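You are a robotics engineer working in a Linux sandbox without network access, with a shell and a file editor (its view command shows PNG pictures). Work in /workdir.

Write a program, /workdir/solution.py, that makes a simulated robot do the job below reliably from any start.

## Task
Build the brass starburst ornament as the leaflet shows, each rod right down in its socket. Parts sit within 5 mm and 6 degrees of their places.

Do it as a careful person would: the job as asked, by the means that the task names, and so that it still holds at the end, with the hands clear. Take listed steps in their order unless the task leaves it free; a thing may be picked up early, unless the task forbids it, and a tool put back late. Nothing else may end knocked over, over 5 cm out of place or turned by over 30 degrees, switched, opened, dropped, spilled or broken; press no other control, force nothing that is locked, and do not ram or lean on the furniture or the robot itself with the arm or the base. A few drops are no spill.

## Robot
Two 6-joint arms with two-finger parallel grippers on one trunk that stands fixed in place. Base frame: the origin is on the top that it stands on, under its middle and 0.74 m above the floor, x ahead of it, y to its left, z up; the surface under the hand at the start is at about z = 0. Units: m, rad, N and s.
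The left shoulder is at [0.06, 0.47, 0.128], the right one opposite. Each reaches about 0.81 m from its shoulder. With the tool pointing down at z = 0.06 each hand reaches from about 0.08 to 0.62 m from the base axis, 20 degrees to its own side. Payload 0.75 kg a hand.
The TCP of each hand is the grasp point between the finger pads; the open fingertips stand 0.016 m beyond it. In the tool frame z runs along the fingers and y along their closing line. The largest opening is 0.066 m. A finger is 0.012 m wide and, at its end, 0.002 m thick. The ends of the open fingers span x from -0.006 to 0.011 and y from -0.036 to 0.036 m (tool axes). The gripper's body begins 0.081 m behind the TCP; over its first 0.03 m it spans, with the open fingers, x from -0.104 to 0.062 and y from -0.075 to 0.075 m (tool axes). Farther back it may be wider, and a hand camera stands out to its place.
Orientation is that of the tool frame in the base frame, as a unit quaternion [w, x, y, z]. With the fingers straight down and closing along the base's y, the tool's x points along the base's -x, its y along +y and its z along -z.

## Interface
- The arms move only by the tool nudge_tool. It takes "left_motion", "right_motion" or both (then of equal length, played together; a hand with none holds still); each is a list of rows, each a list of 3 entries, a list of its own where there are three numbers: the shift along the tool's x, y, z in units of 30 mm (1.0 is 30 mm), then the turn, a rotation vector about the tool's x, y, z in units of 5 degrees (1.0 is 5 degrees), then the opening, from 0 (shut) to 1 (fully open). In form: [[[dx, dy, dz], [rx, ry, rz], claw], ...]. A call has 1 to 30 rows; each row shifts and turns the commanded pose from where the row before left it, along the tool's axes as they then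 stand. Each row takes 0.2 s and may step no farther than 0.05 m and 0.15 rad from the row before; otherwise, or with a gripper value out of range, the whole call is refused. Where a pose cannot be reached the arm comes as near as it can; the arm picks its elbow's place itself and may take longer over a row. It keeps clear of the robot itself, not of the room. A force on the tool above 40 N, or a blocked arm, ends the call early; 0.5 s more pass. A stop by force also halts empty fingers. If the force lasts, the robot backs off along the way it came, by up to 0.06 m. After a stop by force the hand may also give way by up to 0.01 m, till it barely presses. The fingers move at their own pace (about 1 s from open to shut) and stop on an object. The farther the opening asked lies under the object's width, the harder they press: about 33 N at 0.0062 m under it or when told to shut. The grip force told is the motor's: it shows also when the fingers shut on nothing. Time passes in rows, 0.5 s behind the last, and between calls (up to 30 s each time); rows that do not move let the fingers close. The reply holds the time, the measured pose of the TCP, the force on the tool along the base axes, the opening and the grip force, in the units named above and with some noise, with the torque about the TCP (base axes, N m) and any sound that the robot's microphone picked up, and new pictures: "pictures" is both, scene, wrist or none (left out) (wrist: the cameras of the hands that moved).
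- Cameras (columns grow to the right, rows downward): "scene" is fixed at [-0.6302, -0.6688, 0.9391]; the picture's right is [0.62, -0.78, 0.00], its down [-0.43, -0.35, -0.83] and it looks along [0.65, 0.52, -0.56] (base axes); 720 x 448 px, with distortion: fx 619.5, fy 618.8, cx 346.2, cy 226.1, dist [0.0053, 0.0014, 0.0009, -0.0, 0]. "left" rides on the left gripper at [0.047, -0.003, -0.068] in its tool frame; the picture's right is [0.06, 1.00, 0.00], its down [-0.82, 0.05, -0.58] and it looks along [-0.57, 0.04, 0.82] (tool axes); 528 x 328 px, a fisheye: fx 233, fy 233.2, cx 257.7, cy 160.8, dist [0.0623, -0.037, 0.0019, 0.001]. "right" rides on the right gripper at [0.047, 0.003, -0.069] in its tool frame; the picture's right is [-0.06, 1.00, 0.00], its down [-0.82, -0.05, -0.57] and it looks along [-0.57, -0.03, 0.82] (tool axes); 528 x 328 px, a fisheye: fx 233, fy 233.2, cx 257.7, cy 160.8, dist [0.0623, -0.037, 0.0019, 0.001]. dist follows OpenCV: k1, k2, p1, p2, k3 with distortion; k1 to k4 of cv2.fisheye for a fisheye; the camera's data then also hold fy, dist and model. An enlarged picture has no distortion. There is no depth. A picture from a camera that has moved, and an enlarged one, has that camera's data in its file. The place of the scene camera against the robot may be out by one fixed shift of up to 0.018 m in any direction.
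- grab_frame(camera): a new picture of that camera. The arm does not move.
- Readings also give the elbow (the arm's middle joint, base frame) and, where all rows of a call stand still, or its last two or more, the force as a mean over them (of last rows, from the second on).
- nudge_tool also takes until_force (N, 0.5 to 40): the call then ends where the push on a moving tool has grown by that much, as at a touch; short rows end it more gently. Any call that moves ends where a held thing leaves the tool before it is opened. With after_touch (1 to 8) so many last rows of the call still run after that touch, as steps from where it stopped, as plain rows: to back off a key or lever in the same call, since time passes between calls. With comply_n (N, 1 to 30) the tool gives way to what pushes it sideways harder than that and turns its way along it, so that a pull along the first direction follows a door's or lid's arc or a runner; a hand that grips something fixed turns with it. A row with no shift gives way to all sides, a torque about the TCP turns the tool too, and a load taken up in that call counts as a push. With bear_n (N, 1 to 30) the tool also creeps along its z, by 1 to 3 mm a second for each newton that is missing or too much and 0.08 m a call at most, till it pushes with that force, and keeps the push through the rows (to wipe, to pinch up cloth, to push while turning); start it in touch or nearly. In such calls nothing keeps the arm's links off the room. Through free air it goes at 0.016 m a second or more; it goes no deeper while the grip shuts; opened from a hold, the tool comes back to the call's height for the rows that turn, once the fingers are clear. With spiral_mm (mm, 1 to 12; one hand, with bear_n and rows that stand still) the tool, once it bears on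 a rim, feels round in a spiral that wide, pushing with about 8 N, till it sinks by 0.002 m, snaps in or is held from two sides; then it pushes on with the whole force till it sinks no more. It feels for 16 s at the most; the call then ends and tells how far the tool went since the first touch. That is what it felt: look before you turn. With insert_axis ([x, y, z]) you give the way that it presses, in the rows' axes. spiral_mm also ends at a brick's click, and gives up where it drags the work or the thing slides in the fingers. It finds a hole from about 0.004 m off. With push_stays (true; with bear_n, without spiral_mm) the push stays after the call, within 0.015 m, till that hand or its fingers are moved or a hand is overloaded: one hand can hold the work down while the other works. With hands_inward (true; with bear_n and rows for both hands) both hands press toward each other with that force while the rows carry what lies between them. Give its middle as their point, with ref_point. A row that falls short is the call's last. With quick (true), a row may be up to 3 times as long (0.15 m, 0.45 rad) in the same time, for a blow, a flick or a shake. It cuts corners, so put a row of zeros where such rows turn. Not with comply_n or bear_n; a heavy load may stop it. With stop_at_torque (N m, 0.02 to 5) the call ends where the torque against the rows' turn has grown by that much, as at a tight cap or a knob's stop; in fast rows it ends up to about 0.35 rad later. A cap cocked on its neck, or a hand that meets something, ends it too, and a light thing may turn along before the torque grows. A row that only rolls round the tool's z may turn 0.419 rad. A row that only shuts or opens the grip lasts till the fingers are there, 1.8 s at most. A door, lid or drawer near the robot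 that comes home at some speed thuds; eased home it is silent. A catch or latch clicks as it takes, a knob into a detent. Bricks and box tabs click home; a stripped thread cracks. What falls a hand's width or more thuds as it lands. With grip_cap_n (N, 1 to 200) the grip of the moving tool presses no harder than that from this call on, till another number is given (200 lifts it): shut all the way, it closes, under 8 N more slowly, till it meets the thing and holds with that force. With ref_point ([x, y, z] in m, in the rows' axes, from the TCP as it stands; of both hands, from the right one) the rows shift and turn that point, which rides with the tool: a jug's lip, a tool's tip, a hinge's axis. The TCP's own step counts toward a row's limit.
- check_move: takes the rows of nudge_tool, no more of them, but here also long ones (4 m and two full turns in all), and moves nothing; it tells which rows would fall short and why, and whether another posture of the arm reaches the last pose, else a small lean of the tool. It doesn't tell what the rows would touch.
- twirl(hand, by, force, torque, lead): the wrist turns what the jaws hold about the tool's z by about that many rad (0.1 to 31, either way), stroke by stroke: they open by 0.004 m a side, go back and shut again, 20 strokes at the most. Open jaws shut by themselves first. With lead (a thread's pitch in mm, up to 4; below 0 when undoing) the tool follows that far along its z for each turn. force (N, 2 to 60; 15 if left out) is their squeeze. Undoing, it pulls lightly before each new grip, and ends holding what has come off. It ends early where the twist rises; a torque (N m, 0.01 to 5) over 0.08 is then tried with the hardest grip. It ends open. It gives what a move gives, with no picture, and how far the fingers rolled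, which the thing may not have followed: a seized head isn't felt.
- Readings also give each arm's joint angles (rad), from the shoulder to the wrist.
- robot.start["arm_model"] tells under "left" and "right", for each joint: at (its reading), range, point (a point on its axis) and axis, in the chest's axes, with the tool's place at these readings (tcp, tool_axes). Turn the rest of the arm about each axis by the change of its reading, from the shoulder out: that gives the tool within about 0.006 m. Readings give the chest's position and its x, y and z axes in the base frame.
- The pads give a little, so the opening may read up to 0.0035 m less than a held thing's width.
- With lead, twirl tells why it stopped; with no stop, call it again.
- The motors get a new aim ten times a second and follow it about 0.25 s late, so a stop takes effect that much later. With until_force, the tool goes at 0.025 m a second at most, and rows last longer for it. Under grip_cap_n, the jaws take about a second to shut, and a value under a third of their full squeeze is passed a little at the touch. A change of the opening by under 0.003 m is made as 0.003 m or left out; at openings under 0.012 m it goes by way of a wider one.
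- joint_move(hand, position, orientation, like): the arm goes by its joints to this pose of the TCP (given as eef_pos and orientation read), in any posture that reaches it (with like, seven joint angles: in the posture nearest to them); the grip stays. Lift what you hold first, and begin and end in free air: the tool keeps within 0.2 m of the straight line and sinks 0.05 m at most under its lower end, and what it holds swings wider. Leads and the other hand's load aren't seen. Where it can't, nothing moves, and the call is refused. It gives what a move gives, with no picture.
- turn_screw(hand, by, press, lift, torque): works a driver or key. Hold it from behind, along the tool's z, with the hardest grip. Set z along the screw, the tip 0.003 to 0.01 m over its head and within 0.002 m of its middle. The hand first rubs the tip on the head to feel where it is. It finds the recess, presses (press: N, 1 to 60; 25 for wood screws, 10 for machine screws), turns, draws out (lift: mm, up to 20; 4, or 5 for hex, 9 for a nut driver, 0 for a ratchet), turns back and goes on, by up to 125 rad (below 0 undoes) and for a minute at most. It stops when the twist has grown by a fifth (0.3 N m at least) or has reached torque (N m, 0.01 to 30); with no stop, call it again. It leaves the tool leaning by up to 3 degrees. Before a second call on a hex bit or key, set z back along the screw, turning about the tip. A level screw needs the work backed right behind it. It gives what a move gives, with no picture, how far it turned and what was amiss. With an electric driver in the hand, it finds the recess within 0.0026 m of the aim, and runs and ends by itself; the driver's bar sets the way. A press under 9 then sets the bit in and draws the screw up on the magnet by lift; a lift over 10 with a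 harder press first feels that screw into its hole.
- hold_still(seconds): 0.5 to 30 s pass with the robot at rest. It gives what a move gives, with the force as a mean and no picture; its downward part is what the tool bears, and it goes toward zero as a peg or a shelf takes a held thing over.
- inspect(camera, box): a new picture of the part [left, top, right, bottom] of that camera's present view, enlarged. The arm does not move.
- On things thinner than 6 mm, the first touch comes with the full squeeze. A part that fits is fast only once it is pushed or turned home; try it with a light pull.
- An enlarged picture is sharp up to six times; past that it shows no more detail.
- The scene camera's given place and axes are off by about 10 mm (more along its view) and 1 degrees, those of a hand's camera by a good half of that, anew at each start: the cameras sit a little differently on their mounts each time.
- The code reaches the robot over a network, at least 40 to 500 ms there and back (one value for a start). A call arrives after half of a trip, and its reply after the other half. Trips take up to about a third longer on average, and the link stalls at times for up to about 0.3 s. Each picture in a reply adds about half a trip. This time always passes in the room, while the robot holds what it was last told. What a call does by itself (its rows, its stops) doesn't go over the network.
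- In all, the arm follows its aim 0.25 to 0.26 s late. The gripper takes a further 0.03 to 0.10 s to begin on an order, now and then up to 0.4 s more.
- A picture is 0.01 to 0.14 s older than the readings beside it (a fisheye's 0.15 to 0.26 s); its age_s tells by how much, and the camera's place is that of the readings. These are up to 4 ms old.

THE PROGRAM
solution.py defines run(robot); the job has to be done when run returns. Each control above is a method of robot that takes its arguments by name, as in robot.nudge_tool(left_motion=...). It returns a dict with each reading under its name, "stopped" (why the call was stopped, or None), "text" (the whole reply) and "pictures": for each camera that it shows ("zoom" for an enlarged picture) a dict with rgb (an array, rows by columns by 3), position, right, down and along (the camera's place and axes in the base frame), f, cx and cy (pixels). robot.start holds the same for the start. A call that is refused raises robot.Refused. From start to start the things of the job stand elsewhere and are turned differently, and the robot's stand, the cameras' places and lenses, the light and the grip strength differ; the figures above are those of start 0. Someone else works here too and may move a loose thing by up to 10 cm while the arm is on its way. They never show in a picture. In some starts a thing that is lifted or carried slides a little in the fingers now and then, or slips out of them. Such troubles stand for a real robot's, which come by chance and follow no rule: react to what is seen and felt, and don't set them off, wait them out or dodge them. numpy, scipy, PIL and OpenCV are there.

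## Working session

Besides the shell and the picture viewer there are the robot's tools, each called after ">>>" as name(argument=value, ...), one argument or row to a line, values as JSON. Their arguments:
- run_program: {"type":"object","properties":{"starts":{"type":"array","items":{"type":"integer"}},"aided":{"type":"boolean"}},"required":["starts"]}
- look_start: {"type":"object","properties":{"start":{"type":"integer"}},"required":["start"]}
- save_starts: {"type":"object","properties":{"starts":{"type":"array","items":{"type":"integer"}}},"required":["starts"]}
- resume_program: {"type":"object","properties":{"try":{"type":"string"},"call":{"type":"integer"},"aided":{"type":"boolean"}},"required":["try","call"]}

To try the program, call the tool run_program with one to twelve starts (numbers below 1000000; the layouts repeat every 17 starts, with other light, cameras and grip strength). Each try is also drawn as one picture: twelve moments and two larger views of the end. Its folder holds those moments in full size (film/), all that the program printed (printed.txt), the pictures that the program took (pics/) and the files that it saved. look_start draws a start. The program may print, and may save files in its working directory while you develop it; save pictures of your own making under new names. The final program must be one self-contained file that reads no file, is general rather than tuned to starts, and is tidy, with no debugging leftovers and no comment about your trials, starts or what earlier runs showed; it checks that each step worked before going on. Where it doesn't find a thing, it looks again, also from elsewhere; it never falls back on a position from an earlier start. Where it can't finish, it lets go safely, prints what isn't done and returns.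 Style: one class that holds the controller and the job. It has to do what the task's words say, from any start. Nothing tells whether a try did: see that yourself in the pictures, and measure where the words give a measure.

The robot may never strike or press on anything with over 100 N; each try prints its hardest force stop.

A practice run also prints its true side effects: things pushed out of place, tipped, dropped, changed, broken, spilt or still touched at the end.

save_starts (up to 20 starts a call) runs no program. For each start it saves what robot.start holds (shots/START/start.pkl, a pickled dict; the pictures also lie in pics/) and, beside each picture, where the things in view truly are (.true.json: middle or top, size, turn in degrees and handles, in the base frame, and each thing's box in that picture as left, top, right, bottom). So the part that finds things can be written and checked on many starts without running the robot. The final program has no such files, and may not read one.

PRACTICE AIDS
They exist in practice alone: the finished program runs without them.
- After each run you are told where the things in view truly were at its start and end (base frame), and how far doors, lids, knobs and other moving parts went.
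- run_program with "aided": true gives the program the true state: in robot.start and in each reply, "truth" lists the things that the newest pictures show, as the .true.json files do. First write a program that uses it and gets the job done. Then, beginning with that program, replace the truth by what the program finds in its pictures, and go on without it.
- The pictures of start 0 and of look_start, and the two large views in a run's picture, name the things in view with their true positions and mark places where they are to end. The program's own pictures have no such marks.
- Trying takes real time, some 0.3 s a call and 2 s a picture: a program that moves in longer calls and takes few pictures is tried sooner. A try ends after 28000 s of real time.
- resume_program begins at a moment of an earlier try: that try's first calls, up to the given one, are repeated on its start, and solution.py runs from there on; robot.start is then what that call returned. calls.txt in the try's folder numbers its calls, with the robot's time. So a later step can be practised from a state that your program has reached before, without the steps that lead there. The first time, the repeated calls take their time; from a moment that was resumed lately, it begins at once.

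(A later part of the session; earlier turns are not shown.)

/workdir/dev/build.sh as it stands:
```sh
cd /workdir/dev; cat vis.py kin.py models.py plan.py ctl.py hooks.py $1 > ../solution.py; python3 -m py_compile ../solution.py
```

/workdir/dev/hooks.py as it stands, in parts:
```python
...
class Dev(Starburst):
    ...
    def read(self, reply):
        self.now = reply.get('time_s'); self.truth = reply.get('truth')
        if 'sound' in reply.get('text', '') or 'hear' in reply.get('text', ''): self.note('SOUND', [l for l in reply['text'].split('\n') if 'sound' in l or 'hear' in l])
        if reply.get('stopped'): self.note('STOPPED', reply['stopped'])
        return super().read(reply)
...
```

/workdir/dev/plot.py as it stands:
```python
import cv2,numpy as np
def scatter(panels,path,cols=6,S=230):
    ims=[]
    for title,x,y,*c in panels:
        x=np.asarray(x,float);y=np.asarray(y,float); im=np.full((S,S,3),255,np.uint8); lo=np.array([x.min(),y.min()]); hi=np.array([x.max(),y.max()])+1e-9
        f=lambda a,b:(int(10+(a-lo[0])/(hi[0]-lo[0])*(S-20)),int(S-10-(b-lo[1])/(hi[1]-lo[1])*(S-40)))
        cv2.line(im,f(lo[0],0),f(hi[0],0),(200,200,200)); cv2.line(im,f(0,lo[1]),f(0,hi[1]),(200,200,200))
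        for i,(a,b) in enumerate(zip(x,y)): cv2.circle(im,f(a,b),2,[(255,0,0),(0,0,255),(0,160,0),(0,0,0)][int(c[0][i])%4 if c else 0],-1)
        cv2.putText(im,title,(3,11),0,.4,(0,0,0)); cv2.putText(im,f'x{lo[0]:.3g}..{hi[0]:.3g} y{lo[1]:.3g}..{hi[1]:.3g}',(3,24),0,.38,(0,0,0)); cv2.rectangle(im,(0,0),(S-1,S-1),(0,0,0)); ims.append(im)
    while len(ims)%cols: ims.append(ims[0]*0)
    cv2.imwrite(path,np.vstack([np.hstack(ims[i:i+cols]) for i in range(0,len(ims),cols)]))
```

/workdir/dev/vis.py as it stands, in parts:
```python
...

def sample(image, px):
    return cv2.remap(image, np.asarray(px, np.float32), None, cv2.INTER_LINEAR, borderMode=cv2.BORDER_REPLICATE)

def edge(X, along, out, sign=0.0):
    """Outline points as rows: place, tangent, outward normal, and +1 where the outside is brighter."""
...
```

```bash
cd /workdir; cat dev/ctl.py
```

```text
class Trouble(Exception):
    """A step did not work out."""


class Starburst:
    """Drives both arms and builds the ornament."""

    BAND = np.array([4.4, 7.5, 7.5, 2.0, 1.6, 4.2]) * 1e-3

    def __init__(self, robot):
        self.robot = robot
        self.q, self.width, self.force = {}, {}, {}
        self.read(robot.start)
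        self.command = {hand: forward(hand, self.q[hand]) for hand in SIDE}
        self.trim = {hand: np.zeros(6) for hand in SIDE}
        self.claw = {hand: FULL_OPENING for hand in SIDE}
        self.lens = {hand: view_of(robot.start["pictures"][hand]) for hand in SIDE}
        self.mount = {hand: inv(self.command[hand]) @ self.place_of(robot.start["pictures"][hand]) for hand in SIDE}
        # Per arm: joint offsets, base shift and camera twist; then the stand's x, y and turn.
        spread = np.r_[0.025, 0.025, 0.025, 0.04, 0.04, 0.04, [0.002] * 3, [0.007] * 3]
        self.state = np.zeros(27)
        self.covariance = np.diag(np.r_[spread, spread, 1, 1, 1] ** 2)
        self.stand_known = False
        self.leaflet = None
        self.stock = {hand: [] for hand in SIDE}
        self.held = {hand: None for hand in SIDE}
        self.filled = set()
        self.random = np.random.default_rng(0)

    # Readings and the model of the arms

    def read(self, reply):
        for hand in SIDE:
            q = np.delete(np.asarray(reply[hand + "_joint angles"], float), 2)
            place = forward(hand, q)[:3, 3]
            J = (forward(hand, q + 1e-5 * np.eye(6))[:, :3, 3] - place).T / 1e-5
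            self.q[hand] = q + J.T @ np.linalg.solve(J @ J.T + 0.05 * np.eye(3), reply[hand + "_eef_pos"] - place)
            self.width[hand] = reply[hand + "_grip_width"]
            self.force[hand] = np.array(reply[hand + "_force"])
        return reply

    @staticmethod
    def place_of(picture):
        axes = Rotation.from_matrix(np.c_[picture["right"], picture["down"], picture["along"]])
        return pose(axes.as_matrix(), picture["position"])

    def errors(self, hand, state=None):
        x = (self.state if state is None else state)[:24].reshape(2, 12)[list(SIDE).index(hand)]
        return x[:6], x[6:9], pose(turn(x[9:]))

    def tool(self, hand, q=None, state=None):
        offsets, shift, twist = self.errors(hand, state)
        return shifted(forward(hand, (self.q[hand] if q is None else q) + offsets) @ twist, shift)

    def joints(self, hand, T):
        """Readings that put the tool at these poses, and how much reach is to spare (below 0: out of reach)."""
        offsets, shift, twist = self.errors(hand)
        q, span = backward(hand, shifted(T, -shift) @ inv(twist))
        q = q - offsets
        slack = np.minimum(q - JOINT_LOW, JOINT_HIGH - q).min(-1)
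        return q, np.minimum(FULL_SPAN - span, 0.1 * slack)

    def camera(self, hand, state=None):
        return self.tool(hand, state=state) @ self.mount[hand]

    def stand(self, state=None):
        x, y, yaw = (self.state if state is None else state)[24:]
        return pose(spin(2, yaw), [x, y, BALL_Z])

    def learn(self, hand, seen, information):
        """Refines the arm's errors and the stand's place from one sight of the stand (an iterated Kalman step)."""
        def miss(state):
            T = inv(self.camera(hand, state)) @ self.stand(state)
            return np.r_[turn_of(seen[:3, :3] @ T[:3, :3].T), seen[:3, 3] - T[:3, 3]]

        noise = 4 * np.linalg.inv(information) + np.linalg.inv(doubt(0.3, 0.0007))
        x = self.state
        for _ in range(3):
            r = miss(x)
            J = np.array([(r - miss(x + 1e-6 * e)) / 1e-6 for e in np.eye(len(x))]).T
            gain = self.covariance @ J.T @ np.linalg.inv(J @ self.covariance @ J.T + noise)
            x = self.state + gain @ (r + J @ (x - self.state))
        self.state = x
        self.covariance = self.covariance - gain @ J @ self.covariance
        self.covariance = (self.covariance + self.covariance.T) / 2

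    # Moving

    def play(self, hand, poses, **options):
        """Sends the commanded poses as rows. Tells whether they ran to their end."""
        rows, ends, last = [], [], self.command[hand]
        for goal in poses:
            for T in between(last, goal, 0.033):
                step = inv(last) @ T
                rows.append([(step[:3, 3] / 0.03).tolist(), (np.degrees(turn_of(step)) / 5).tolist(),
                             self.claw[hand] / FULL_OPENING])
                ends.append(T)
                last = T
        for i in range(0, len(rows), 30):
            reply = self.read(self.robot.nudge_tool(**{hand + "_motion": rows[i:i + 30]}, **options))
            if reply["stopped"]:
                self.stopped = reply["stopped"]
                self.command[hand] = forward(hand, self.q[hand])
                return False
            self.command[hand] = ends[min(i + 30, len(rows)) - 1]
        return True

    def sag(self, hand, q):
        _, wrist, T = chain(hand, q)
        lever = np.linalg.norm((wrist + 0.08 * T[..., :3, 2] - shoulder(hand))[..., :2], axis=-1)
        return np.array([0, 0.0, -0.009, 0, -0.0015, 0]) + np.multiply.outer(lever, [0, -0.04, 0, 0, 0, 0])

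    def follow(self, hand, path, rest=0, **options):
        """Runs through joint readings, leading each joint by its sag and its friction."""
        path = np.atleast_2d(path)
        steps = np.diff(np.vstack([self.q[hand], path]), axis=0)
        lead, aims = np.zeros(6), []
        for q, step in zip(path, steps):
            lead = np.clip(lead + step / 0.002, -1, 1)
            aims.append(q + self.sag(hand, q) + self.trim[hand] + lead * self.BAND)
        return self.play(hand, forward(hand, np.array(aims + aims[-1:] * rest)), **options)

    def glide(self, hand, T, step=0.01, **options):
        """Moves the tool in a straight line."""
        return self.follow(hand, self.joints(hand, between(self.tool(hand), T, step))[0], **options)

    def settle(self, hand, T, point, within, axis=UP, tries=8):
        """Corrects until a point of the tool is this near its place across the axis. Gives what is left."""
        for i in range(tries + 1):
            now = self.tool(hand)
            off = apply(T, point) - apply(now, point)
            along = off @ T[:3, :3] @ axis
            across = np.sqrt(max(off @ off - along ** 2, 0))
            if i == tries or (across < within and abs(along) < 3 * within
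                              and np.linalg.norm(turn_of(inv(now) @ T)) < 0.012):
                return across
            goal = self.joints(hand, T)[0]
            self.follow(hand, goal)
            self.trim[hand] = np.clip(self.trim[hand] + 0.5 * (goal - self.q[hand]), -0.012, 0.012)

    def set_claw(self, hand, width, **options):
        self.claw[hand] = width
        self.play(hand, [self.command[hand]] * 3, **options)

    # Keeping clear

    def obstacles(self, hand, ignore=()):
        other = "left" if hand == "right" else "right"
        elbow, wrist, T = chain(other, self.q[other])
        parts = [MAST, capsule(elbow, wrist, 0.05), capsule(wrist, apply(T, -0.06 * UP), 0.06)]
        parts += [capsule(apply(T, p), apply(T, -0.11 * UP), 0.045)
                  for p in ([0, 0.06, -0.08], [0, -0.06, -0.08], [-0.08, 0, -0.12], [0, 0, -0.02])]
        parts += [capsule(shoulder(h) - 0.1 * UP, shoulder(h), 0.1) for h in SIDE]
        if self.stand_known:
            S = self.stand()
            parts += [capsule(S[:3, 3], apply(S, a * (MOUTH - TUBE_R)), TUBE_R + 0.001) for a in AXES]
            parts += [capsule(S[:3, 3], S[:3, 3] - 0.05 * UP, BALL_R)]
            parts += [capsule(apply(S, 0.036 * u - 0.08 * UP), apply(S, -0.036 * u - 0.08 * UP), 0.03) for u in ring(UP, 12)[:6]]
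            parts += [rod_capsules(S @ seated(i), KINDS[i]) for i in self.filled if i not in ignore]
        parts += [rod_capsules(T, kind) for rods in self.stock.values() for kind, T in rods
                  if not any(T is skipped for skipped in ignore)]
        return np.vstack(parts)

    def clearance(self, hand, q, spheres, obstacles, floor=BLOCK_TOP):
        """Smallest gap to the surroundings for each posture, with these spheres riding on the tool."""
        offsets, shift, _ = self.errors(hand)
        elbow, wrist, _ = chain(hand, q + offsets)
        T = self.tool(hand, q)
        t = np.linspace(0, 0.85, 6)[:, None]
        centres = np.concatenate([spheres[:, :3] @ np.swapaxes(T[..., :3, :3], -1, -2) + T[..., None, :3, 3],
                                  elbow[..., None, :] * (1 - t) + wrist[..., None, :] * t + shift], -2)
        radii = np.r_[spheres[:, 3], [0.04] * 6]
        gap = np.minimum(gaps(centres, radii, obstacles), centres[..., 2] - radii - floor)
        if self.leaflet is not None:
            half = np.r_[LEAFLET_SIZE / 2, 0.1]
            out = abs(apply(inv(self.leaflet), centres) - [0, half[1], -half[2]]) - half
            board = np.linalg.norm(np.maximum(out, 0), axis=-1) + np.minimum(out.max(-1), 0)
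            gap = np.minimum(gap, board - radii - 0.01)
        return gap.min(-1)

    def load(self, hand):
        spheres = hand_spheres(max(self.width[hand], self.claw[hand]))
        return np.vstack([spheres, rod_spheres(*self.held[hand])]) if self.held[hand] else spheres

    def travel(self, hand, T, floor=BLOCK_TOP):
        """Goes to a tool pose by the shortest way found that keeps clear of everything known."""
        start, (goal, spare) = self.q[hand], self.joints(hand, T)
        if spare < -0.004:
            raise Trouble("a pose is out of reach")
        spheres, obstacles = self.load(hand), self.obstacles(hand)
        weights = np.array([0.5, 0.5, 0.4, 0.2, 0.3, 0.12])
        ends = self.clearance(hand, np.array([start, goal]), spheres, obstacles, floor)

        def leg(a, b, step):
            n = int(np.ceil(np.linalg.norm((b - a) * weights) / step + 1e-6))
            return a + np.outer(np.arange(1, n + 1) / n, b - a)

        def route(corners, step):
            return np.vstack([leg(a, b, step) for a, b in zip(corners, corners[1:])])

        def shortfall(corners):
            path = route(corners, 0.01)
            wanted = np.minimum(*[np.minimum(end - 0.002 + 0.25 * np.linalg.norm((path - q) * weights, axis=1), 0.03)
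                                  for q, end in zip((start, goal), ends)])
            return max((wanted - self.clearance(hand, path, spheres, obstacles, floor)).max(), 0), len(path) * 0.01

        best = None
        for attempt in range(300):
            corners = [start, goal]
            if attempt:
                lifts = [shifted(P, self.random.uniform(0, 0.12) * unit(
                    UP * self.random.uniform() - P[:3, 2] * self.random.uniform() + 0.3 * self.random.normal(size=3)))
                         for P in (self.tool(hand), T)]
                vias, room = self.joints(hand, np.array(lifts))
                vias = list(vias[room > 0])
                if attempt > 60 and attempt % 2:
                    middle = (start + goal) / 2 + self.random.normal(size=6) * 0.2 + [0, -0.15, 0, 0, 0, 0]
                    vias.insert(int(room[0] > 0), np.clip(middle, JOINT_LOW, JOINT_HIGH))
                corners = [start, *vias, goal]
            short, length = shortfall(corners)
            if best is None or 30 * short + length < best[0]:
                best = 30 * short + length, short, corners
            if best[1] == 0 and (attempt == 0 or attempt >= 25):
                break
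        if best[1] > 0.02:
            raise Trouble("found no clear way")
        if not self.follow(hand, route(best[2], 0.025), rest=1):
            raise Trouble("the arm was stopped on its way: " + self.stopped)

    def home(self, hand):
        return pose(frame([-0.2, 0, -1], [-1, 0, 0]), [0.27, 0.32 * SIDE[hand], 0.31])

    # Seeing

    def glance(self, camera):
        picture = self.robot.grab_frame(camera=camera)["pictures"][camera]
        return view_of(picture), self.camera(camera) if camera in SIDE else self.place_of(picture)

    def zoom(self, hand, points, margin):
        """An enlarged picture that holds these points (base frame), as far as the hand's camera sees them."""
        lens = self.lens[hand]
        px = np.clip(project(lens, apply(inv(self.camera(hand)), points)), 0, lens["size"])
        half = min(max(np.ptp(px, axis=0).max() / 2 + margin, 38), lens["size"][1] / 2)
        middle = np.clip((px.min(0) + px.max(0)) / 2, half, lens["size"] - half)
        box = [float(v) for v in np.r_[middle - half, middle + half]]
        return view_of(self.robot.inspect(camera=hand, box=box)["pictures"]["zoom"])

    def unhidden(self, hand, T, E):
        """The outline points (of a thing at T in the camera) that the hand's fingers leave in sight."""
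        mount = self.mount[hand]
        return E[~behind_fingers(mount[:3, 3], apply(mount @ T, E[:, :3]), self.width[hand])]

    def calibrate_camera(self, hand):
        """Finds where the camera truly sits from how it sees the fingertips."""
        given, best = inv(self.mount[hand]), (0, None)
        for width in (0.05, 0.033, 0.06, 0.04):
            self.set_claw(hand, width)
            E = finger_outline(self.width[hand])
            view = self.zoom(hand, apply(self.tool(hand), E[:, :3]), 15)
            guesses = [shifted(given, UP * d) for d in np.arange(-0.03, 0.031, 0.003)]
            for T in hunt(view, lambda T: E, guesses, 110, 4):
                T, _ = fit(view, lambda T: E, T, given, doubt(0.4, 0.008), (5, 4, 3, 2, 2, 1.5, 1.5))
                best = max(best, (support(view, T, E).mean(), T), key=lambda b: b[0])
            if best[0] > 0.9:
                break
        if best[0] < 0.6:
            raise Trouble(f"could not see the {hand} fingertips")
        self.mount[hand] = inv(best[1])
        self.note("mount", hand, best[0], self.mount[hand][:3, 3] * 1000)

    def stand_edges(self, hand, filled):
        """The stand's outline for a pose in this hand's camera, less what rods and fingers hide."""
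        def outline(T):
            others = [rod_solid(seated(i), KINDS[i], 0.0008) for i in filled]
            if self.held[hand]:
                grip, kind = self.held[hand]
                others.append(rod_solid(inv(self.mount[hand] @ T) @ grip, kind, 0.0008))
            return self.unhidden(hand, T, stand_outline(inv(T)[:3, 3], filled, others))
        return outline

    def zoom_on_hub(self, hand, S, margin=6):
        points = apply(S, np.vstack([AXES * (MOUTH + 0.005), -BALL_R * UP]))
        return self.zoom(hand, points, margin)

    def match_stand(self, hand, view, guesses, reach, information):
        """The best fit of the stand near these guesses (base frame): its support, pose in the camera, information."""
        outline = self.stand_edges(hand, self.filled)

        def crown(T):
            E = outline(T)
            return E[(E[:, 10] >= 0) & (np.linalg.norm(E[:, :3], axis=1) > 0.036)]

        guesses = [inv(self.camera(hand)) @ S for S in guesses]
        results = []
        for T in hunt(view, crown, guesses, reach, 3) if reach else guesses:
            start = T
            if reach:
                T, _ = fit(view, crown, T, start, information, (4, 3))
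            T, H = fit(view, outline, T, start, information, (5, 4, 3, 2.5, 2, 1.5, 1.5, 1.5))
            seen = support(view, T, outline(T))
            results.append((seen.sum() / max(len(seen), 100), T, H))
            if results[-1][0] > 0.68:
                break
        return max(results, key=lambda r: r[0])

    def see_stand(self, hand, view=None):
        """Measures the stand from where the hand is; None where it is not about where it was."""
        S = self.stand()
        view = view or self.zoom_on_hub(hand, S)
        score, T, H = self.match_stand(hand, view, [S], 0, doubt(1, 0.003))
        if score < 0.62:
            eye = self.camera(hand)[:3, 3]
            guesses = [shifted(S @ pose(spin(2, a)), k * (S[:3, 3] - eye)) for k in (-0.05, 0, 0.05) for a in (-0.07, 0, 0.07)]
            score, T, H = max((score, T, H), self.match_stand(hand, view, guesses, 110, doubt(3, 0.012)), key=lambda r: r[0])
        seen = self.camera(hand) @ T
        self.note("stand", hand, score, (seen[:3, 3] - S[:3, 3]) * 1000, np.degrees(turn_of(seen @ inv(S))), view=view, items=[(T, self.stand_edges(hand, self.filled)(T))])
        if score < 0.5:
            return None
        self.learn(hand, T, H)
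        return self.camera(hand) @ T

    def lookouts(self, hand, target, distance, tilts, spheres=None):
        """Reachable, clear tool poses that point at the target from this far, roomiest first."""
        poses = []
        for tilt in np.radians(tilts):
            for azimuth in np.arange(12 if tilt else 1) * np.pi / 6:
                d = spin(2, azimuth) @ spin(1, tilt) @ UP
                poses += [pose(frame(-d, [-1, 0.01, 0]) @ spin(2, roll), target + d * distance) for roll in np.arange(8) * np.pi / 4]
        poses = np.array(poses)
        q, spare = self.joints(hand, poses)
        gap = self.clearance(hand, q, self.load(hand), self.obstacles(hand))
        good = (spare > 0.004) & (gap > 0.025)
        cost = np.linalg.norm((q - self.q[hand]) * [1, 1, 1, 0.5, 0.5, 0.3], axis=1) - 10 * np.minimum(gap, 0.06)
        return poses[good][np.argsort(cost[good])]

    def stand_candidates(self):
        """Places where the three cameras see a brass-coloured lump at the hub's height."""
        xs, ys = np.arange(-0.05, 0.6, 0.004), np.arange(-0.4, 0.4, 0.004)
        total = 0
        for camera in ("scene", *SIDE):
            colours, valid = top_view(*self.glance(camera), xs, ys, BALL_Z + 0.015)
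            yellow = colours[..., 1] - colours[..., 2]
            yellow = np.where(valid, np.clip(yellow - np.median(yellow[valid]) - 0.12, 0, 0.4), 0).astype(np.float32)
            total = total + cv2.GaussianBlur(yellow, (0, 0), 5) - cv2.GaussianBlur(yellow, (0, 0), 14)
        return [np.array([xs[i], ys[j], BALL_Z]) for i, j in peaks(np.float32(total), 21, 3)]

    def find_stand(self, hand):
        """Searches the table for the stand and measures it afresh."""
        self.stand_known = False
        for place in self.stand_candidates():
            self.note("candidate", place)
            for T in self.lookouts(hand, place, 0.2, (0, 15, 30))[:1]:
                self.travel(hand, T)
                view = self.zoom_on_hub(hand, pose(p=place), 30)
                eye = self.camera(hand)[:3, 3]
                guesses = [pose(spin(2, a), place + k * (place - eye)) for k in (-0.04, 0.04) for a in np.radians(np.arange(0, 60, 6))]
                score, T, H = self.match_stand(hand, view, guesses, 170, doubt(4, 0.015))
                self.note("first", score, view=view, items=[(T, self.stand_edges(hand, self.filled)(T))])
                if score > 0.55:
                    S = self.camera(hand) @ T
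                    self.state[24:] = S[0, 3], S[1, 3], np.arctan2(S[1, 0], S[0, 0])
                    self.covariance[24:], self.covariance[:, 24:] = 0, 0
                    self.covariance[24:, 24:] = np.diag([0.05, 0.05, 0.3]) ** 2
                    self.learn(hand, T, H)
                    self.stand_known = True
                    return
        raise Trouble("could not find the stand")

    def calibrate_arm(self, hand):
        """Looks at the stand from several unlike postures, so that the arm's errors show."""
        visited = []
        for tilts in ((15, 30), (40,), (40,), (25, 40)):
            poses = self.lookouts(hand, self.stand()[:3, 3], 0.18, tilts)
            poses = poses[poses[:, 0, 3] - HAND * poses[:, 0, 2] < self.state[24] + 0.12]
            if not len(poses):
                continue
            q = self.joints(hand, poses)[0]
            novelty = np.min([np.linalg.norm((q - v) * [2, 2, 1, 1, 1, 0.4], axis=1) for v in visited], 0) if visited else [0]
            self.travel(hand, poses[np.argmax(novelty)])
            self.see_stand(hand, self.zoom_on_hub(hand, self.stand(), 10 if visited else 25))
            visited.append(self.q[hand])

    def fit_rod(self, hand, view, kind, shown, guess, information, reach=0, others=()):
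        """Fits a rod near a guess (pose in the camera): the fit's support and the pose."""
        def outline(T):
            solids = [np.c_[apply(inv(T), c[:, :3]), c[:, 3:6] @ T[:3, :3], c[:, 6:]] for c in others]
            return self.unhidden(hand, T, rod_outline(inv(T)[:3, 3], kind, shown, solids))

        starts = [guess]
        if reach:
            starts = hunt(view, outline, [shifted(guess, k * guess[:3, 3]) for k in (-0.05, 0, 0.05)], reach, 2)
        results = []
        for T in starts:
            T, _ = fit(view, outline, T, pose(guess[:3, :3], T[:3, 3]), information, (4, 3, 2.5, 2, 1.5, 1.5))
            seen = support(view, T, outline(T))
            results.append((seen.sum() / max(len(seen), 40), T))
        score, T = max(results, key=lambda r: r[0])
        self.last_rod = (T, outline(T))
        return score, T

    @staticmethod
    def standing(kind, x, y):
        return pose(frame(-UP), [x, y, ROD_FOOT + LENGTH[kind]])

    def head_kind(self, view, T, radius=0.0058):
        """Tells a rod's kind from its head's colours against what lies round it (T: its pose in the camera)."""
        centre = apply(T, UP * 0.005)
        disc = np.vstack([ring(centre, 24) * r for r in np.linspace(0.3, 1, 5) * radius])
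        head = sample(view["log"], project(view, centre + disc)[None])[0]
        around = np.median(sample(view["log"], project(view, centre + ring(centre, 48) * 0.016)[None])[0], 0)
        yellow = np.median(head[:, 1] - head[:, 2]) - (around[1] - around[2])
        dark = np.percentile(head[:, 1], 15) - around[1]
        self.last_colour = yellow, dark
        return "gold" if yellow > 0.12 else "black" if dark < -0.2 else "white"

    def spot_rods(self, hand, view):
        """The upright rods that this picture shows."""
        camera = self.camera(hand)
        small = cv2.resize(view["log"], None, fx=0.25, fy=0.25, interpolation=cv2.INTER_AREA)
        ground = np.dstack([cv2.medianBlur(np.uint8(np.clip(small[..., c] * 36, 0, 255)), 25) for c in range(3)]) / 36
        odd = view["log"] - cv2.resize(ground, tuple(view["size"]))
        odd = np.float32(np.minimum(0.5 * abs(odd.mean(2)) + 2 * np.ptp(odd, axis=2), 0.8))
        size = view["f"] * HEAD_R / (camera[2, 3] - 0.125)
        blobs = cv2.GaussianBlur(odd, (0, 0), 0.6 * size) - cv2.GaussianBlur(odd, (0, 0), 1.6 * size) - 0.03
        rods = []
        for row, column in peaks(blobs, int(2 * size) | 1, 30):
            ray = camera[:3, :3] @ [(column - view["cx"]) / view["f"], (row - view["cy"]) / view["f"], 1]
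            fits = []
            for kind, length in LENGTH.items():
                x, y, _ = camera[:3, 3] + ray * (ROD_FOOT + length - 0.008 - camera[2, 3]) / min(ray[2], -0.1)
                guess = inv(camera) @ self.standing(kind, x, y)
                score, T = self.fit_rod(hand, view, kind, length + ROD_FOOT - BLOCK_TOP, guess, doubt(0.7, 0.003), 12)
                if self.head_kind(view, T) == kind and abs((camera @ T)[2, 3] - ROD_FOOT - length) < 0.011:
                    fits.append((score, kind, camera @ T, self.last_rod, self.last_colour))
            rods += [max(fits, key=lambda f: f[0])] if fits else []
        found = []
        for score, kind, T, shown, colour in sorted(rods, key=lambda r: -r[0]):
            if score > 0.55 and all(np.linalg.norm(T[:2, 3] - other[:2, 3]) > 0.025 for _, other in found):
                found.append((kind, T))
        self.note("spot", hand, [(round(r[0], 2), r[1], np.round(r[2][:3, 3], 3).tolist(), np.round(r[4], 2).tolist()) for r in rods if r[0] > 0.4], view=view, items=[r[3] for r in rods if r[0] > 0.55])
        return found

    def survey_block(self, hand):
        self.travel(hand, self.home(hand))
        self.set_claw(hand, FULL_OPENING)
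        middle = np.array([0.3, 0.33 * SIDE[hand], 0.1])
        view = self.zoom(hand, middle + np.array([[0.1, 0.13, 0], [-0.1, -0.13, 0]]), 10)
        self.stock[hand] = self.spot_rods(hand, view)

    def note(self, *words, view=None, items=()):
        pass

    # Taking a rod

    def pick(self, hand, kind, rod, slant, like):
        grip = grip_of(slant)
        rolls = np.array([pose(spin(2, a)) for a in np.arange(24) * np.pi / 12])
        grasps = rod @ rolls @ inv(grip)
        obstacles, spheres = self.obstacles(hand, [rod]), hand_spheres(NEAR_OPENING)
        stages = np.array([grasps, grasps @ pose(p=-0.045 * UP), shifted(grasps, 0.06 * UP)])
        q, spare = self.joints(hand, stages)
        gap = self.clearance(hand, q, spheres, obstacles).min(0)
        cost = np.linalg.norm((q[0] - like) * [0, 0, 0, 1, 1, 0.5], axis=1) - 100 * np.minimum(gap, 0.03) + 10 * (spare.min(0) < 0.003)
        grasp = grasps[np.argmin(cost)]
        self.claw[hand] = NEAR_OPENING
        shown = LENGTH[kind] + ROD_FOOT - BLOCK_TOP
        self.travel(hand, grasp @ pose(p=-0.045 * UP))
        for back, reach in ((0.018, 90), (0, 30), (0, 0)):
            view = self.zoom(hand, apply(rod, np.outer([0, shown], UP)), 28)
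            score, T = self.fit_rod(hand, view, kind, shown, inv(self.camera(hand)) @ rod, doubt(1.5, 0.005), reach)
            seen = self.camera(hand) @ T
            self.note("pick", score, (seen[:3, 3] - rod[:3, 3]) * 1000, np.degrees(seen[:2, 2]), view=view, items=[self.last_rod])
            if score < 0.5:
                raise Trouble("lost sight of the rod")
            rod = seen
            grasp = pose(frame(rod[:3, 2], (grasp @ grip)[:3, 0]), rod[:3, 3]) @ inv(grip)
            goal = grasp @ pose(p=-back * UP)
            if reach:
                self.glide(hand, goal)
            self.note("left", self.settle(hand, goal, GRIP_POINT, 0.0007) * 1000)
        self.set_claw(hand, 0.0)
        self.held[hand] = inv(self.tool(hand)) @ rod, kind
        self.note("closed", self.width[hand], self.force[hand])
        self.see_held(hand)
        self.glide(hand, shifted(self.tool(hand), -0.05 * rod[:3, 2]), 0.005)
        self.note("lifted", self.width[hand], self.force[hand])
        self.see_held(hand)

    def see_held(self, hand, view=None, shown=None):
        grip, kind = self.held[hand]
        view = view or self.zoom(hand, apply(self.tool(hand) @ grip, np.outer([0, LENGTH[kind]], UP)), 24)
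        score, T = self.fit_rod(hand, view, kind, shown or LENGTH[kind], inv(self.mount[hand]) @ grip, doubt(3, 0.002), 20)
        grip = self.mount[hand] @ T
        self.held[hand] = grip, kind
        self.note("held", score, apply(grip, UP * 0.01) * 1000, np.degrees(grip[:2, 2]), view=view, items=[self.last_rod])
        return score
```

```bash
cd /workdir; cat dev/hooks.py dev/exp1.py dev/lib.py; ls runs/007_start9; cat runs/007_start9/notes.txt; cat runs/007_start9/printed.txt
```

```text
import pickle, time, traceback
np.set_printoptions(precision=2, suppress=True, linewidth=220)
_view_of = view_of
def view_of(picture):
    v = _view_of(picture); v['pic'] = picture; return v

class Dev(Starburst):
    def __init__(self, robot):
        self.log = []; self.n = 0; self.file = open('notes.txt', 'w'); self.t0 = time.time()
        super().__init__(robot)
    def read(self, reply):
        self.now = reply.get('time_s'); self.truth = reply.get('truth')
        if 'sound' in reply.get('text', '') or 'hear' in reply.get('text', ''): self.note('SOUND', [l for l in reply['text'].split('\n') if 'sound' in l or 'hear' in l])
        if reply.get('stopped'): self.note('STOPPED', reply['stopped'])
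        return super().read(reply)
    def note(self, *words, view=None, items=()):
        tag = ''
        if view is not None:
            self.n += 1; tag = f'#{self.n}'
            im = np.ascontiguousarray(view['pic']['rgb'][:, :, ::-1]).copy()
            for T, E in items:
                if len(E):
                    for q in trace(view, T, E)[1]: cv2.circle(im, tuple(int(c) for c in np.round(np.clip(q, -9, 999))), 0, (0, 255, 0), -1)
            cv2.putText(im, f'{tag} {words[0]}', (4, 16), 0, .55, (0, 0, 255), 1, 16)
            cv2.imwrite(f'o{self.n:03d}.jpg', im, [1, 93])
            self.log.append(dict(n=self.n, words=words, pic={k: (v if k != 'rgb' else cv2.imencode('.png', v)[1]) for k, v in view['pic'].items()}, items=[T for T, E in items], **self.snapshot()))
        print(f'{self.now:.0f}', tag, *[round(float(w), 4 if abs(w) < .1 else 2) if isinstance(w, (float, np.floating)) else w for w in words], file=self.file, flush=True)
    def snapshot(self):
        return pickle.loads(pickle.dumps({k: v for k, v in self.__dict__.items() if k in ('q', 'width', 'force', 'command', 'trim', 'claw', 'mount', 'state', 'covariance', 'stand_known', 'leaflet', 'stock', 'held', 'filled', 'loose')}))
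    def save(self):
        pickle.dump(self.log, open('log.pkl', 'wb')); print('real', round(time.time() - self.t0), 'cpu', round(time.process_time()))

def run(robot):
    job = Dev(robot)
    try: experiment(job)
    except Exception: traceback.print_exc(); print(traceback.format_exc()[-600:])
    job.save()
def begin(s):
    for h in SIDE:
        T=s.home(h); q=Rotation.from_matrix(T[:3,:3]).as_quat()
        s.read(s.robot.joint_move(hand=h,position=T[:3,3].tolist(),orientation=[q[3],*q[:3]],like=np.insert(backward(h,T)[0],2,0).tolist())); s.command[h]=T
    for h in SIDE: s.calibrate_camera(h)
def experiment(s):
    begin(s); s.find_stand('left'); s.calibrate_arm('left'); s.survey_block('left'); s.note('state',s.state*1000)
    h='right'; tr=[]
    for j in (0,1,2,4):
        q=backward(h,s.command[h])[0]
        for d in [1]*25+[-1]*30:
            q[j]+=d*.001; s.play(h,[forward(h,q)]); tr.append((q.copy(),s.q[h].copy()))
    pickle.dump(tr,open('steps.pkl','wb'))
    s.calibrate_arm('right'); s.survey_block('right')
    h='left'; kind,rod=[r for r in s.stock[h] if r[0]=='gold'][0]
    s.pick(h,kind,rod,0,s.q[h]); s.stock[h]=[r for r in s.stock[h] if r[0]!='gold']
    i=0; L=LENGTH[kind]
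    def goal(S,gap,like):
        grip=s.held[h][0]; a=S[:3,:3]@AXES[i]
        return pose(frame(-a,(like@grip)[:3,0]),S[:3,3]+a*(MOUTH+gap+L))@inv(grip)
    s.travel(h,goal(s.stand(),.012,s.tool(h)))
    for gap in(.012,.004,.004,0,-.003,-.006,-.01,-.015,-.018,-.02,-.022,-.024,-.026,-.028,-.030,-.032,-.035):
        view=s.zoom_on_hub(h,s.stand()); S=s.see_stand(h,view)
        grip=s.held[h][0]; tip=apply(inv(S)@s.tool(h)@grip,UP*L); s.see_held(h,shown=L-max(MOUTH-tip[2],0)); grip=s.held[h][0]; R=inv(S)@s.tool(h)@grip
        s.note('TIP',apply(R,UP*L)*1000,np.degrees(R[:2,2]),s.force[h])
        G=goal(S,gap,s.tool(h))
        if gap>0: s.note('left',s.settle(h,G,apply(grip,UP*L),.0004)*1000)
        else: s.glide(h,G,.002,rest=2)
    s.set_claw(h,NEAR_OPENING); s.held[h]=None; s.filled.add(0); s.glide(h,s.tool(h)@pose(p=-.04*UP)); s.see_stand(h)
exec(open('/workdir/dev/vis.py').read()+open('/workdir/dev/kin.py').read()+open('/workdir/dev/models.py').read()+open('/workdir/dev/base2.py').read())
from plot import scatter
def show(p,v,items,k=1):
    im=cv2.resize(p['rgb'][:,:,::-1],None,fx=k,fy=k,interpolation=cv2.INTER_CUBIC)
    for T,E in items:
        for q in trace(v,T,E)[1]: cv2.circle(im,tuple(np.round(q*k+(k-1)/2).astype(int)),1 if k>1 else 0,(0,255,0),-1)
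    return im
def grid(ims,cols,path='/workdir/dev/v.png',k=1):
    ims=[cv2.resize(i,ims[0].shape[1::-1]) for i in ims]
    while len(ims)%cols: ims.append(ims[0]*0)
    cv2.imwrite(path,cv2.resize(np.vstack([np.hstack(ims[i:i+cols]) for i in range(0,len(ims),cols)]),None,fx=k,fy=k,interpolation=cv2.INTER_AREA))
def calib(p,rec,h):
    v=view_of(p); T0=inv(cam(p))@tool(rec,h); E=finger_outline(rec[h+'_grip_width']); o=lambda T:E
    c=[fit(v,o,T,T0,doubt(.4,.008),(5,4,3,2,2,1.5,1.5))[0] for T in hunt(v,o,[pose(p=[0,0,d])@T0 for d in np.arange(-.027,.028,.003)],90,3)]
    sc=[support(v,T,E).mean() for T in c]; return inv(c[int(np.argmax(sc))]),max(sc)
calls.txt
film
film.png
log.pkl
notes.txt
o001.jpg
o002.jpg
o003.jpg
o004.jpg
o005.jpg
pics
printed.txt
solution.py
4  mount left 0.9 [ 53.76  -4.08 -76.82]
6  mount right 0.98 [ 55.16   2.21 -78.99]
6  candidate [0.21 0.   0.1 ]
11 #1 first 0.75
14 #2 stand left 0.74 [-0.53 -1.98  0.52] [0.   0.12 0.09]
27 #3 stand left 0.76 [ 5.64 -4.24  1.55] [0.01 0.87 0.36]
42 #4 stand left 0.73 [ 0.25 -0.46  0.57] [0.14 0.47 0.11]
48 #5 stand left 0.77 [ 0.33  0.73 -1.67] [-0.76  1.09 -0.62]
Traceback (most recent call last):
  File "solution.py", line 908, in run
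    try: experiment(job)
         ~~~~~~~~~~^^^^^
  File "solution.py", line 917, in experiment
    begin(s); s.find_stand('left'); s.calibrate_arm('left'); s.survey_block('left'); s.note('state',s.state*1000)
                                                             ~~~~~~~~~~~~~~^^^^^^^^
  File "solution.py", line 824, in survey_block
    self.stock[hand] = self.spot_rods(hand, view)
                       ~~~~~~~~~~~~~~^^^^^^^^^^^^
  File "solution.py", line 808, in spot_rods
    score, T = self.fit_rod(hand, view, kind, length + ROD_FOOT - BLOCK_TOP, guess, doubt(0.7, 0.003), 12)
               ~~~~~~~~~~~~^^^^^^^^^^^^^^^^^^^^^^^^^^^^^^^^^^^^^^^^^^^^^^^^^^^^^^^^^^^^^^^^^^^^^^^^^^^^^^^
  File "solution.py", line 771, in fit_rod
    seen = support(view, T, outline(T))
  File "solution.py", line 144, in support
    e = contrast(view, px, n, E[:, 9], s)
  File "solution.py", line 105, in contrast
    g = sample(view["gx"], q) * n[:, None, :1] + sample(view["gy"], q) * n[:, None, 1:]
        ~~~~~~^^^^^^^^^^^^^^^
  File "solution.py", line 60, in sample
    return cv2.remap(image, np.asarray(px, np.float32), None, cv2.INTER_LINEAR, borderMode=cv2.BORDER_REPLICATE)
           ~~~~~~~~~^^^^^^^^^^^^^^^^^^^^^^^^^^^^^^^^^^^^^^^^^^^^^^^^^^^^^^^^^^^^^^^^^^^^^^^^^^^^^^^^^^^^^^^^^^^^
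cv2.error: OpenCV(4.12.0) /io/opencv/modules/imgproc/src/imgwarp.cpp:1703: error: (-215:Assertion failed) !_map1.empty() in function 'remap'

ast(view, px, n, E[:, 9], s)
  File "solution.py", line 105, in contrast
    g = sample(view["gx"], q) * n[:, None, :1] + sample(view["gy"], q) * n[:, None, 1:]
        ~~~~~~^^^^^^^^^^^^^^^
  File "solution.py", line 60, in sample
    return cv2.remap(image, np.asarray(px, np.float32), None, cv2.INTER_LINEAR, borderMode=cv2.BORDER_REPLICATE)
           ~~~~~~~~~^^^^^^^^^^^^^^^^^^^^^^^^^^^^^^^^^^^^^^^^^^^^^^^^^^^^^^^^^^^^^^^^^^^^^^^^^^^^^^^^^^^^^^^^^^^^
cv2.error: OpenCV(4.12.0) /io/opencv/modules/imgproc/src/imgwarp.cpp:1703: error: (-215:Assertion failed) !_map1.empty() in function 'remap'


real 35 cpu 2
```

```bash
cd /workdir/dev; python3 - <<'E'
s=open('vis.py').read()
s=s.replace('''def sample(image, px):
    return cv2''','''def sample(image, px):
    if not np.size(px):
        return np.zeros(np.shape(px)[:-1] + image.shape[2:])
    return cv2''')
open('vis.py','w').write(s)
s=open('hooks.py').read()
s=s.replace("except Exception: traceback.print_exc(); print(traceback.format_exc()[-600:])","except Exception: print(traceback.format_exc(),file=job.file,flush=True); print(traceback.format_exc()[-300:])")
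open('hooks.py','w').write(s)
E
sh build.sh exp1.py; cat > sheet.py <<'E'
import sys,cv2,numpy as np,glob
d=glob.glob('/workdir/runs/'+sys.argv[1]+'*')[0]
ns=[]
for a in sys.argv[2].split(','):
    if '-' in a: x,y=map(int,a.split('-')); ns+=list(range(x,y+1))
    else: ns.append(int(a))
cols=int(sys.argv[3]) if len(sys.argv)>3 else 3
k=float(sys.argv[4]) if len(sys.argv)>4 else 1
ims=[cv2.imread(f'{d}/o{n:03d}.jpg') for n in ns]; ims=[i for i in ims if i is not None]
ims=[cv2.copyMakeBorder(cv2.resize(i,(528,int(i.shape[0]*528/i.shape[1]))),0,528-int(i.shape[0]*528/i.shape[1]),0,0,0) for i in ims]
while len(ims)%cols: ims.append(ims[0]*0)
cv2.imwrite('/workdir/dev/v.png',cv2.resize(np.vstack([np.hstack(ims[i:i+cols]) for i in range(0,len(ims),cols)]),None,fx=k,fy=k,interpolation=cv2.INTER_AREA))
E
```

```text
(no output)
```

>>> run_program(
  starts=[9],
)

```text
start 9: the program ran to its end; ended at 338 s after 275 calls; force stops 0; side effects: sb gold is still touched; picture: runs/008_start9/film.png
truly, at the start (base frame, m): starburst stand middle [0.199, 0.012, 0.076], turned 110.0 degrees; long gold-tipped rod middle [0.349, 0.365, 0.083], turned -88.0 degrees; black-tipped rod middle [0.286, 0.418, 0.071], turned -88.0 degrees; black-tipped rod middle [0.291, 0.306, 0.071], turned -88.0 degrees; black-tipped rod middle [0.353, 0.253, 0.071], turned -88.0 degrees; black-tipped rod middle [0.258, -0.297, 0.071], turned -103.0 degrees; black-tipped rod middle [0.329, -0.256, 0.071], turned -103.0 degrees; black-tipped rod middle [0.304, -0.365, 0.071], turned -103.0 degrees; short white-tipped rod middle [0.289, 0.362, 0.058], turned -88.0 degrees; short white-tipped rod middle [0.346, 0.421, 0.058], turned -88.0 degrees; short white-tipped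 rod middle [0.351, 0.309, 0.058], turned -88.0 degrees; short white-tipped rod middle [0.27, -0.243, 0.058], turned -103.0 degrees; short white-tipped rod middle [0.234, -0.407, 0.058], turned -103.0 degrees; short white-tipped rod middle [0.317, -0.31, 0.058], turned -103.0 degrees; oak rod block middle [0.32, 0.336, 0.02], turned -88.0 degrees; oak rod block middle [0.281, -0.331, 0.02], turned -103.0 degrees
truly, at the end (base frame, m): starburst stand middle [0.199, 0.012, 0.076], turned 110.0 degrees; long gold-tipped rod middle [0.348, 0.364, 0.133], turned -88.0 degrees; black-tipped rod middle [0.286, 0.418, 0.071], turned -88.0 degrees; black-tipped rod middle [0.291, 0.306, 0.071], turned -88.0 degrees; black-tipped rod middle [0.353, 0.253, 0.071], turned -88.0 degrees; black-tipped rod middle [0.258, -0.297, 0.071], turned -103.0 degrees; black-tipped rod middle [0.329, -0.256, 0.071], turned -103.0 degrees; black-tipped rod middle [0.304, -0.365, 0.071], turned -103.0 degrees; short white-tipped rod middle [0.289, 0.362, 0.058], turned -88.0 degrees; short white-tipped rod middle [0.346, 0.421, 0.058], turned -88.0 degrees; short white-tipped rod middle [0.351, 0.309, 0.058], turned -88.0 degrees; short white-tipped rod middle [0.27, -0.243, 0.058], turned -103.0 degrees; short white-tipped rod middle [0.234, -0.407, 0.058], turned -103.0 degrees; short white-tipped rod middle [0.317, -0.31, 0.058], turned -103.0 degrees; oak rod block middle [0.32, 0.336, 0.02], turned -88.0 degrees; starburst leaflet middle [0.529, 0.374, 0.133], turned -100.0 degrees
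(job)
         ~~~~~~~~~~^^^^^
  File "solution.py", line 933, in experiment
    s.travel(h,goal(s.stand(),.012,s.tool(h)))
    ~~~~~~~~^^^^^^^^^^^^^^^^^^^^^^^^^^^^^^^^^^
  File "solution.py", line 567, in travel
    raise Trouble("a pose is out of reach")
<run_path>.Trouble: a pose is out of reach

real 159 cpu 9
```

```bash
cd /workdir; cat runs/008_start9/notes.txt | cut -c1-900; python3 dev/sheet.py 008 6,11-16 4 0.9
```

```text
4  mount left 0.9 [ 53.76  -4.08 -76.82]
6  mount right 0.98 [ 55.16   2.21 -78.99]
6  candidate [0.21 0.   0.1 ]
11 #1 first 0.75
14 #2 stand left 0.75 [-0.5  -2.22  0.45] [-0.03  0.14  0.12]
27 #3 stand left 0.75 [ 4.93 -4.15  2.03] [-0.22  0.96  0.28]
42 #4 stand left 0.73 [ 0.12 -0.33  0.65] [0.19 0.52 0.1 ]
48 #5 stand left 0.76 [ 0.34  0.95 -1.44] [-0.69  1.1  -0.52]
56 #6 spot left [(np.float64(0.74), 'black', [0.296, 0.309, 0.132], [-0.25, -0.7300000190734863]), (np.float64(0.84), 'black', [0.289, 0.417, 0.143], [-0.28999999165534973, -0.6000000238418579]), (np.float64(0.85), 'black', [0.358, 0.255, 0.132], [-0.07000000029802322, -0.6200000047683716]), (np.float64(0.92), 'white', [0.35, 0.422, 0.11], [0.009999999776482582, 0.8500000238418579]), (np.float64(0.95), 'gold', [0.352, 0.367, 0.159], [0.28999999165534973, 0.23000000417232513]), (np.float64(0.42), 'black', [0.25, 0.277, 0.143], [-0.05000000074505806, -0.699999988079071]), (np.float64(0.78), 'white', [0.356, 0.311, 0.109], [-0.019999999552965164, 0.8999999761581421]), (np.float64(0.85), 'black', [0.29, 0.419, 0.138], [-0.28999999165534973, -0.6100000143051147]), (np.float64(0.51), 'black', [0.353, 0.311, 0.135], [-0.019999999552965164, -0.25]), (np.float64(0.54), 'black', [0.35, 0.311, 0.14
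56  state [  2.85  12.92   1.51 -41.65 -20.74  34.35  -0.03   0.     3.03   6.93  -9.57  -1.07   0.     0.     0.     0.     0.     0.     0.     0.     0.     0.     0.     0.   205.65  12.47 868.01]
273 #7 stand right 0.75 [-3.09  8.06 -9.71] [-0.72 -1.46 -2.  ]
286 #8 stand right 0.76 [5.23 3.1  0.76] [0.74 0.02 0.02]
302 #9 stand right 0.77 [ 0.18  0.32 -0.94] [ 0.03 -0.08 -0.22]
308 #10 stand right 0.81 [ 1.26 -1.76 -1.01] [ 0.66 -0.4   0.15]
318 #11 spot right [(np.float64(0.9), 'black', [0.3, -0.368, 0.134], [-0.15000000596046448, -0.7799999713897705]), (np.float64(0.96), 'black', [0.327, -0.257, 0.134], [-0.05000000074505806, -0.7200000286102295]), (np.float64(0.69), 'white', [0.313, -0.313, 0.114], [-0.03999999910593033, 0.029999999329447746]), (np.float64(0.6), 'white', [0.228, -0.408, 0.112], [-0.10000000149011612, 0.14000000059604645])]
324 #12 pick 0.68 [-4.63 -0.65  2.34] [0.49 0.2 ]
327  left 0.51
327 #13 pick 0.83 [-1.11 -0.53  0.77] [0.69 0.37]
331  left 0.43
331 #14 pick 0.77 [-0.22 -0.14 -1.02] [0.6 0.4]
332  left 0.22
334  closed 0.0137 [ 1.6 -1.   3.1]
334 #15 held 0.73 [ 3.05 -0.17  2.23] [-3.46  0.37]
337  lifted 0.0137 [-1.4  1.3 -2.2]
337 #16 held 0.88 [ 2.5  -0.14  3.11] [-1.01  0.13]
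Traceback (most recent call last):
  File "solution.py", line 910, in run
    try: experiment(job)
         ~~~~~~~~~~^^^^^
  File "solution.py", line 933, in experiment
    s.travel(h,goal(s.stand(),.012,s.tool(h)))
    ~~~~~~~~^^^^^^^^^^^^^^^^^^^^^^^^^^^^^^^^^^
  File "solution.py", line 567, in travel
    raise Trouble("a pose is out of reach")
<run_path>.Trouble: a pose is out of reach
```

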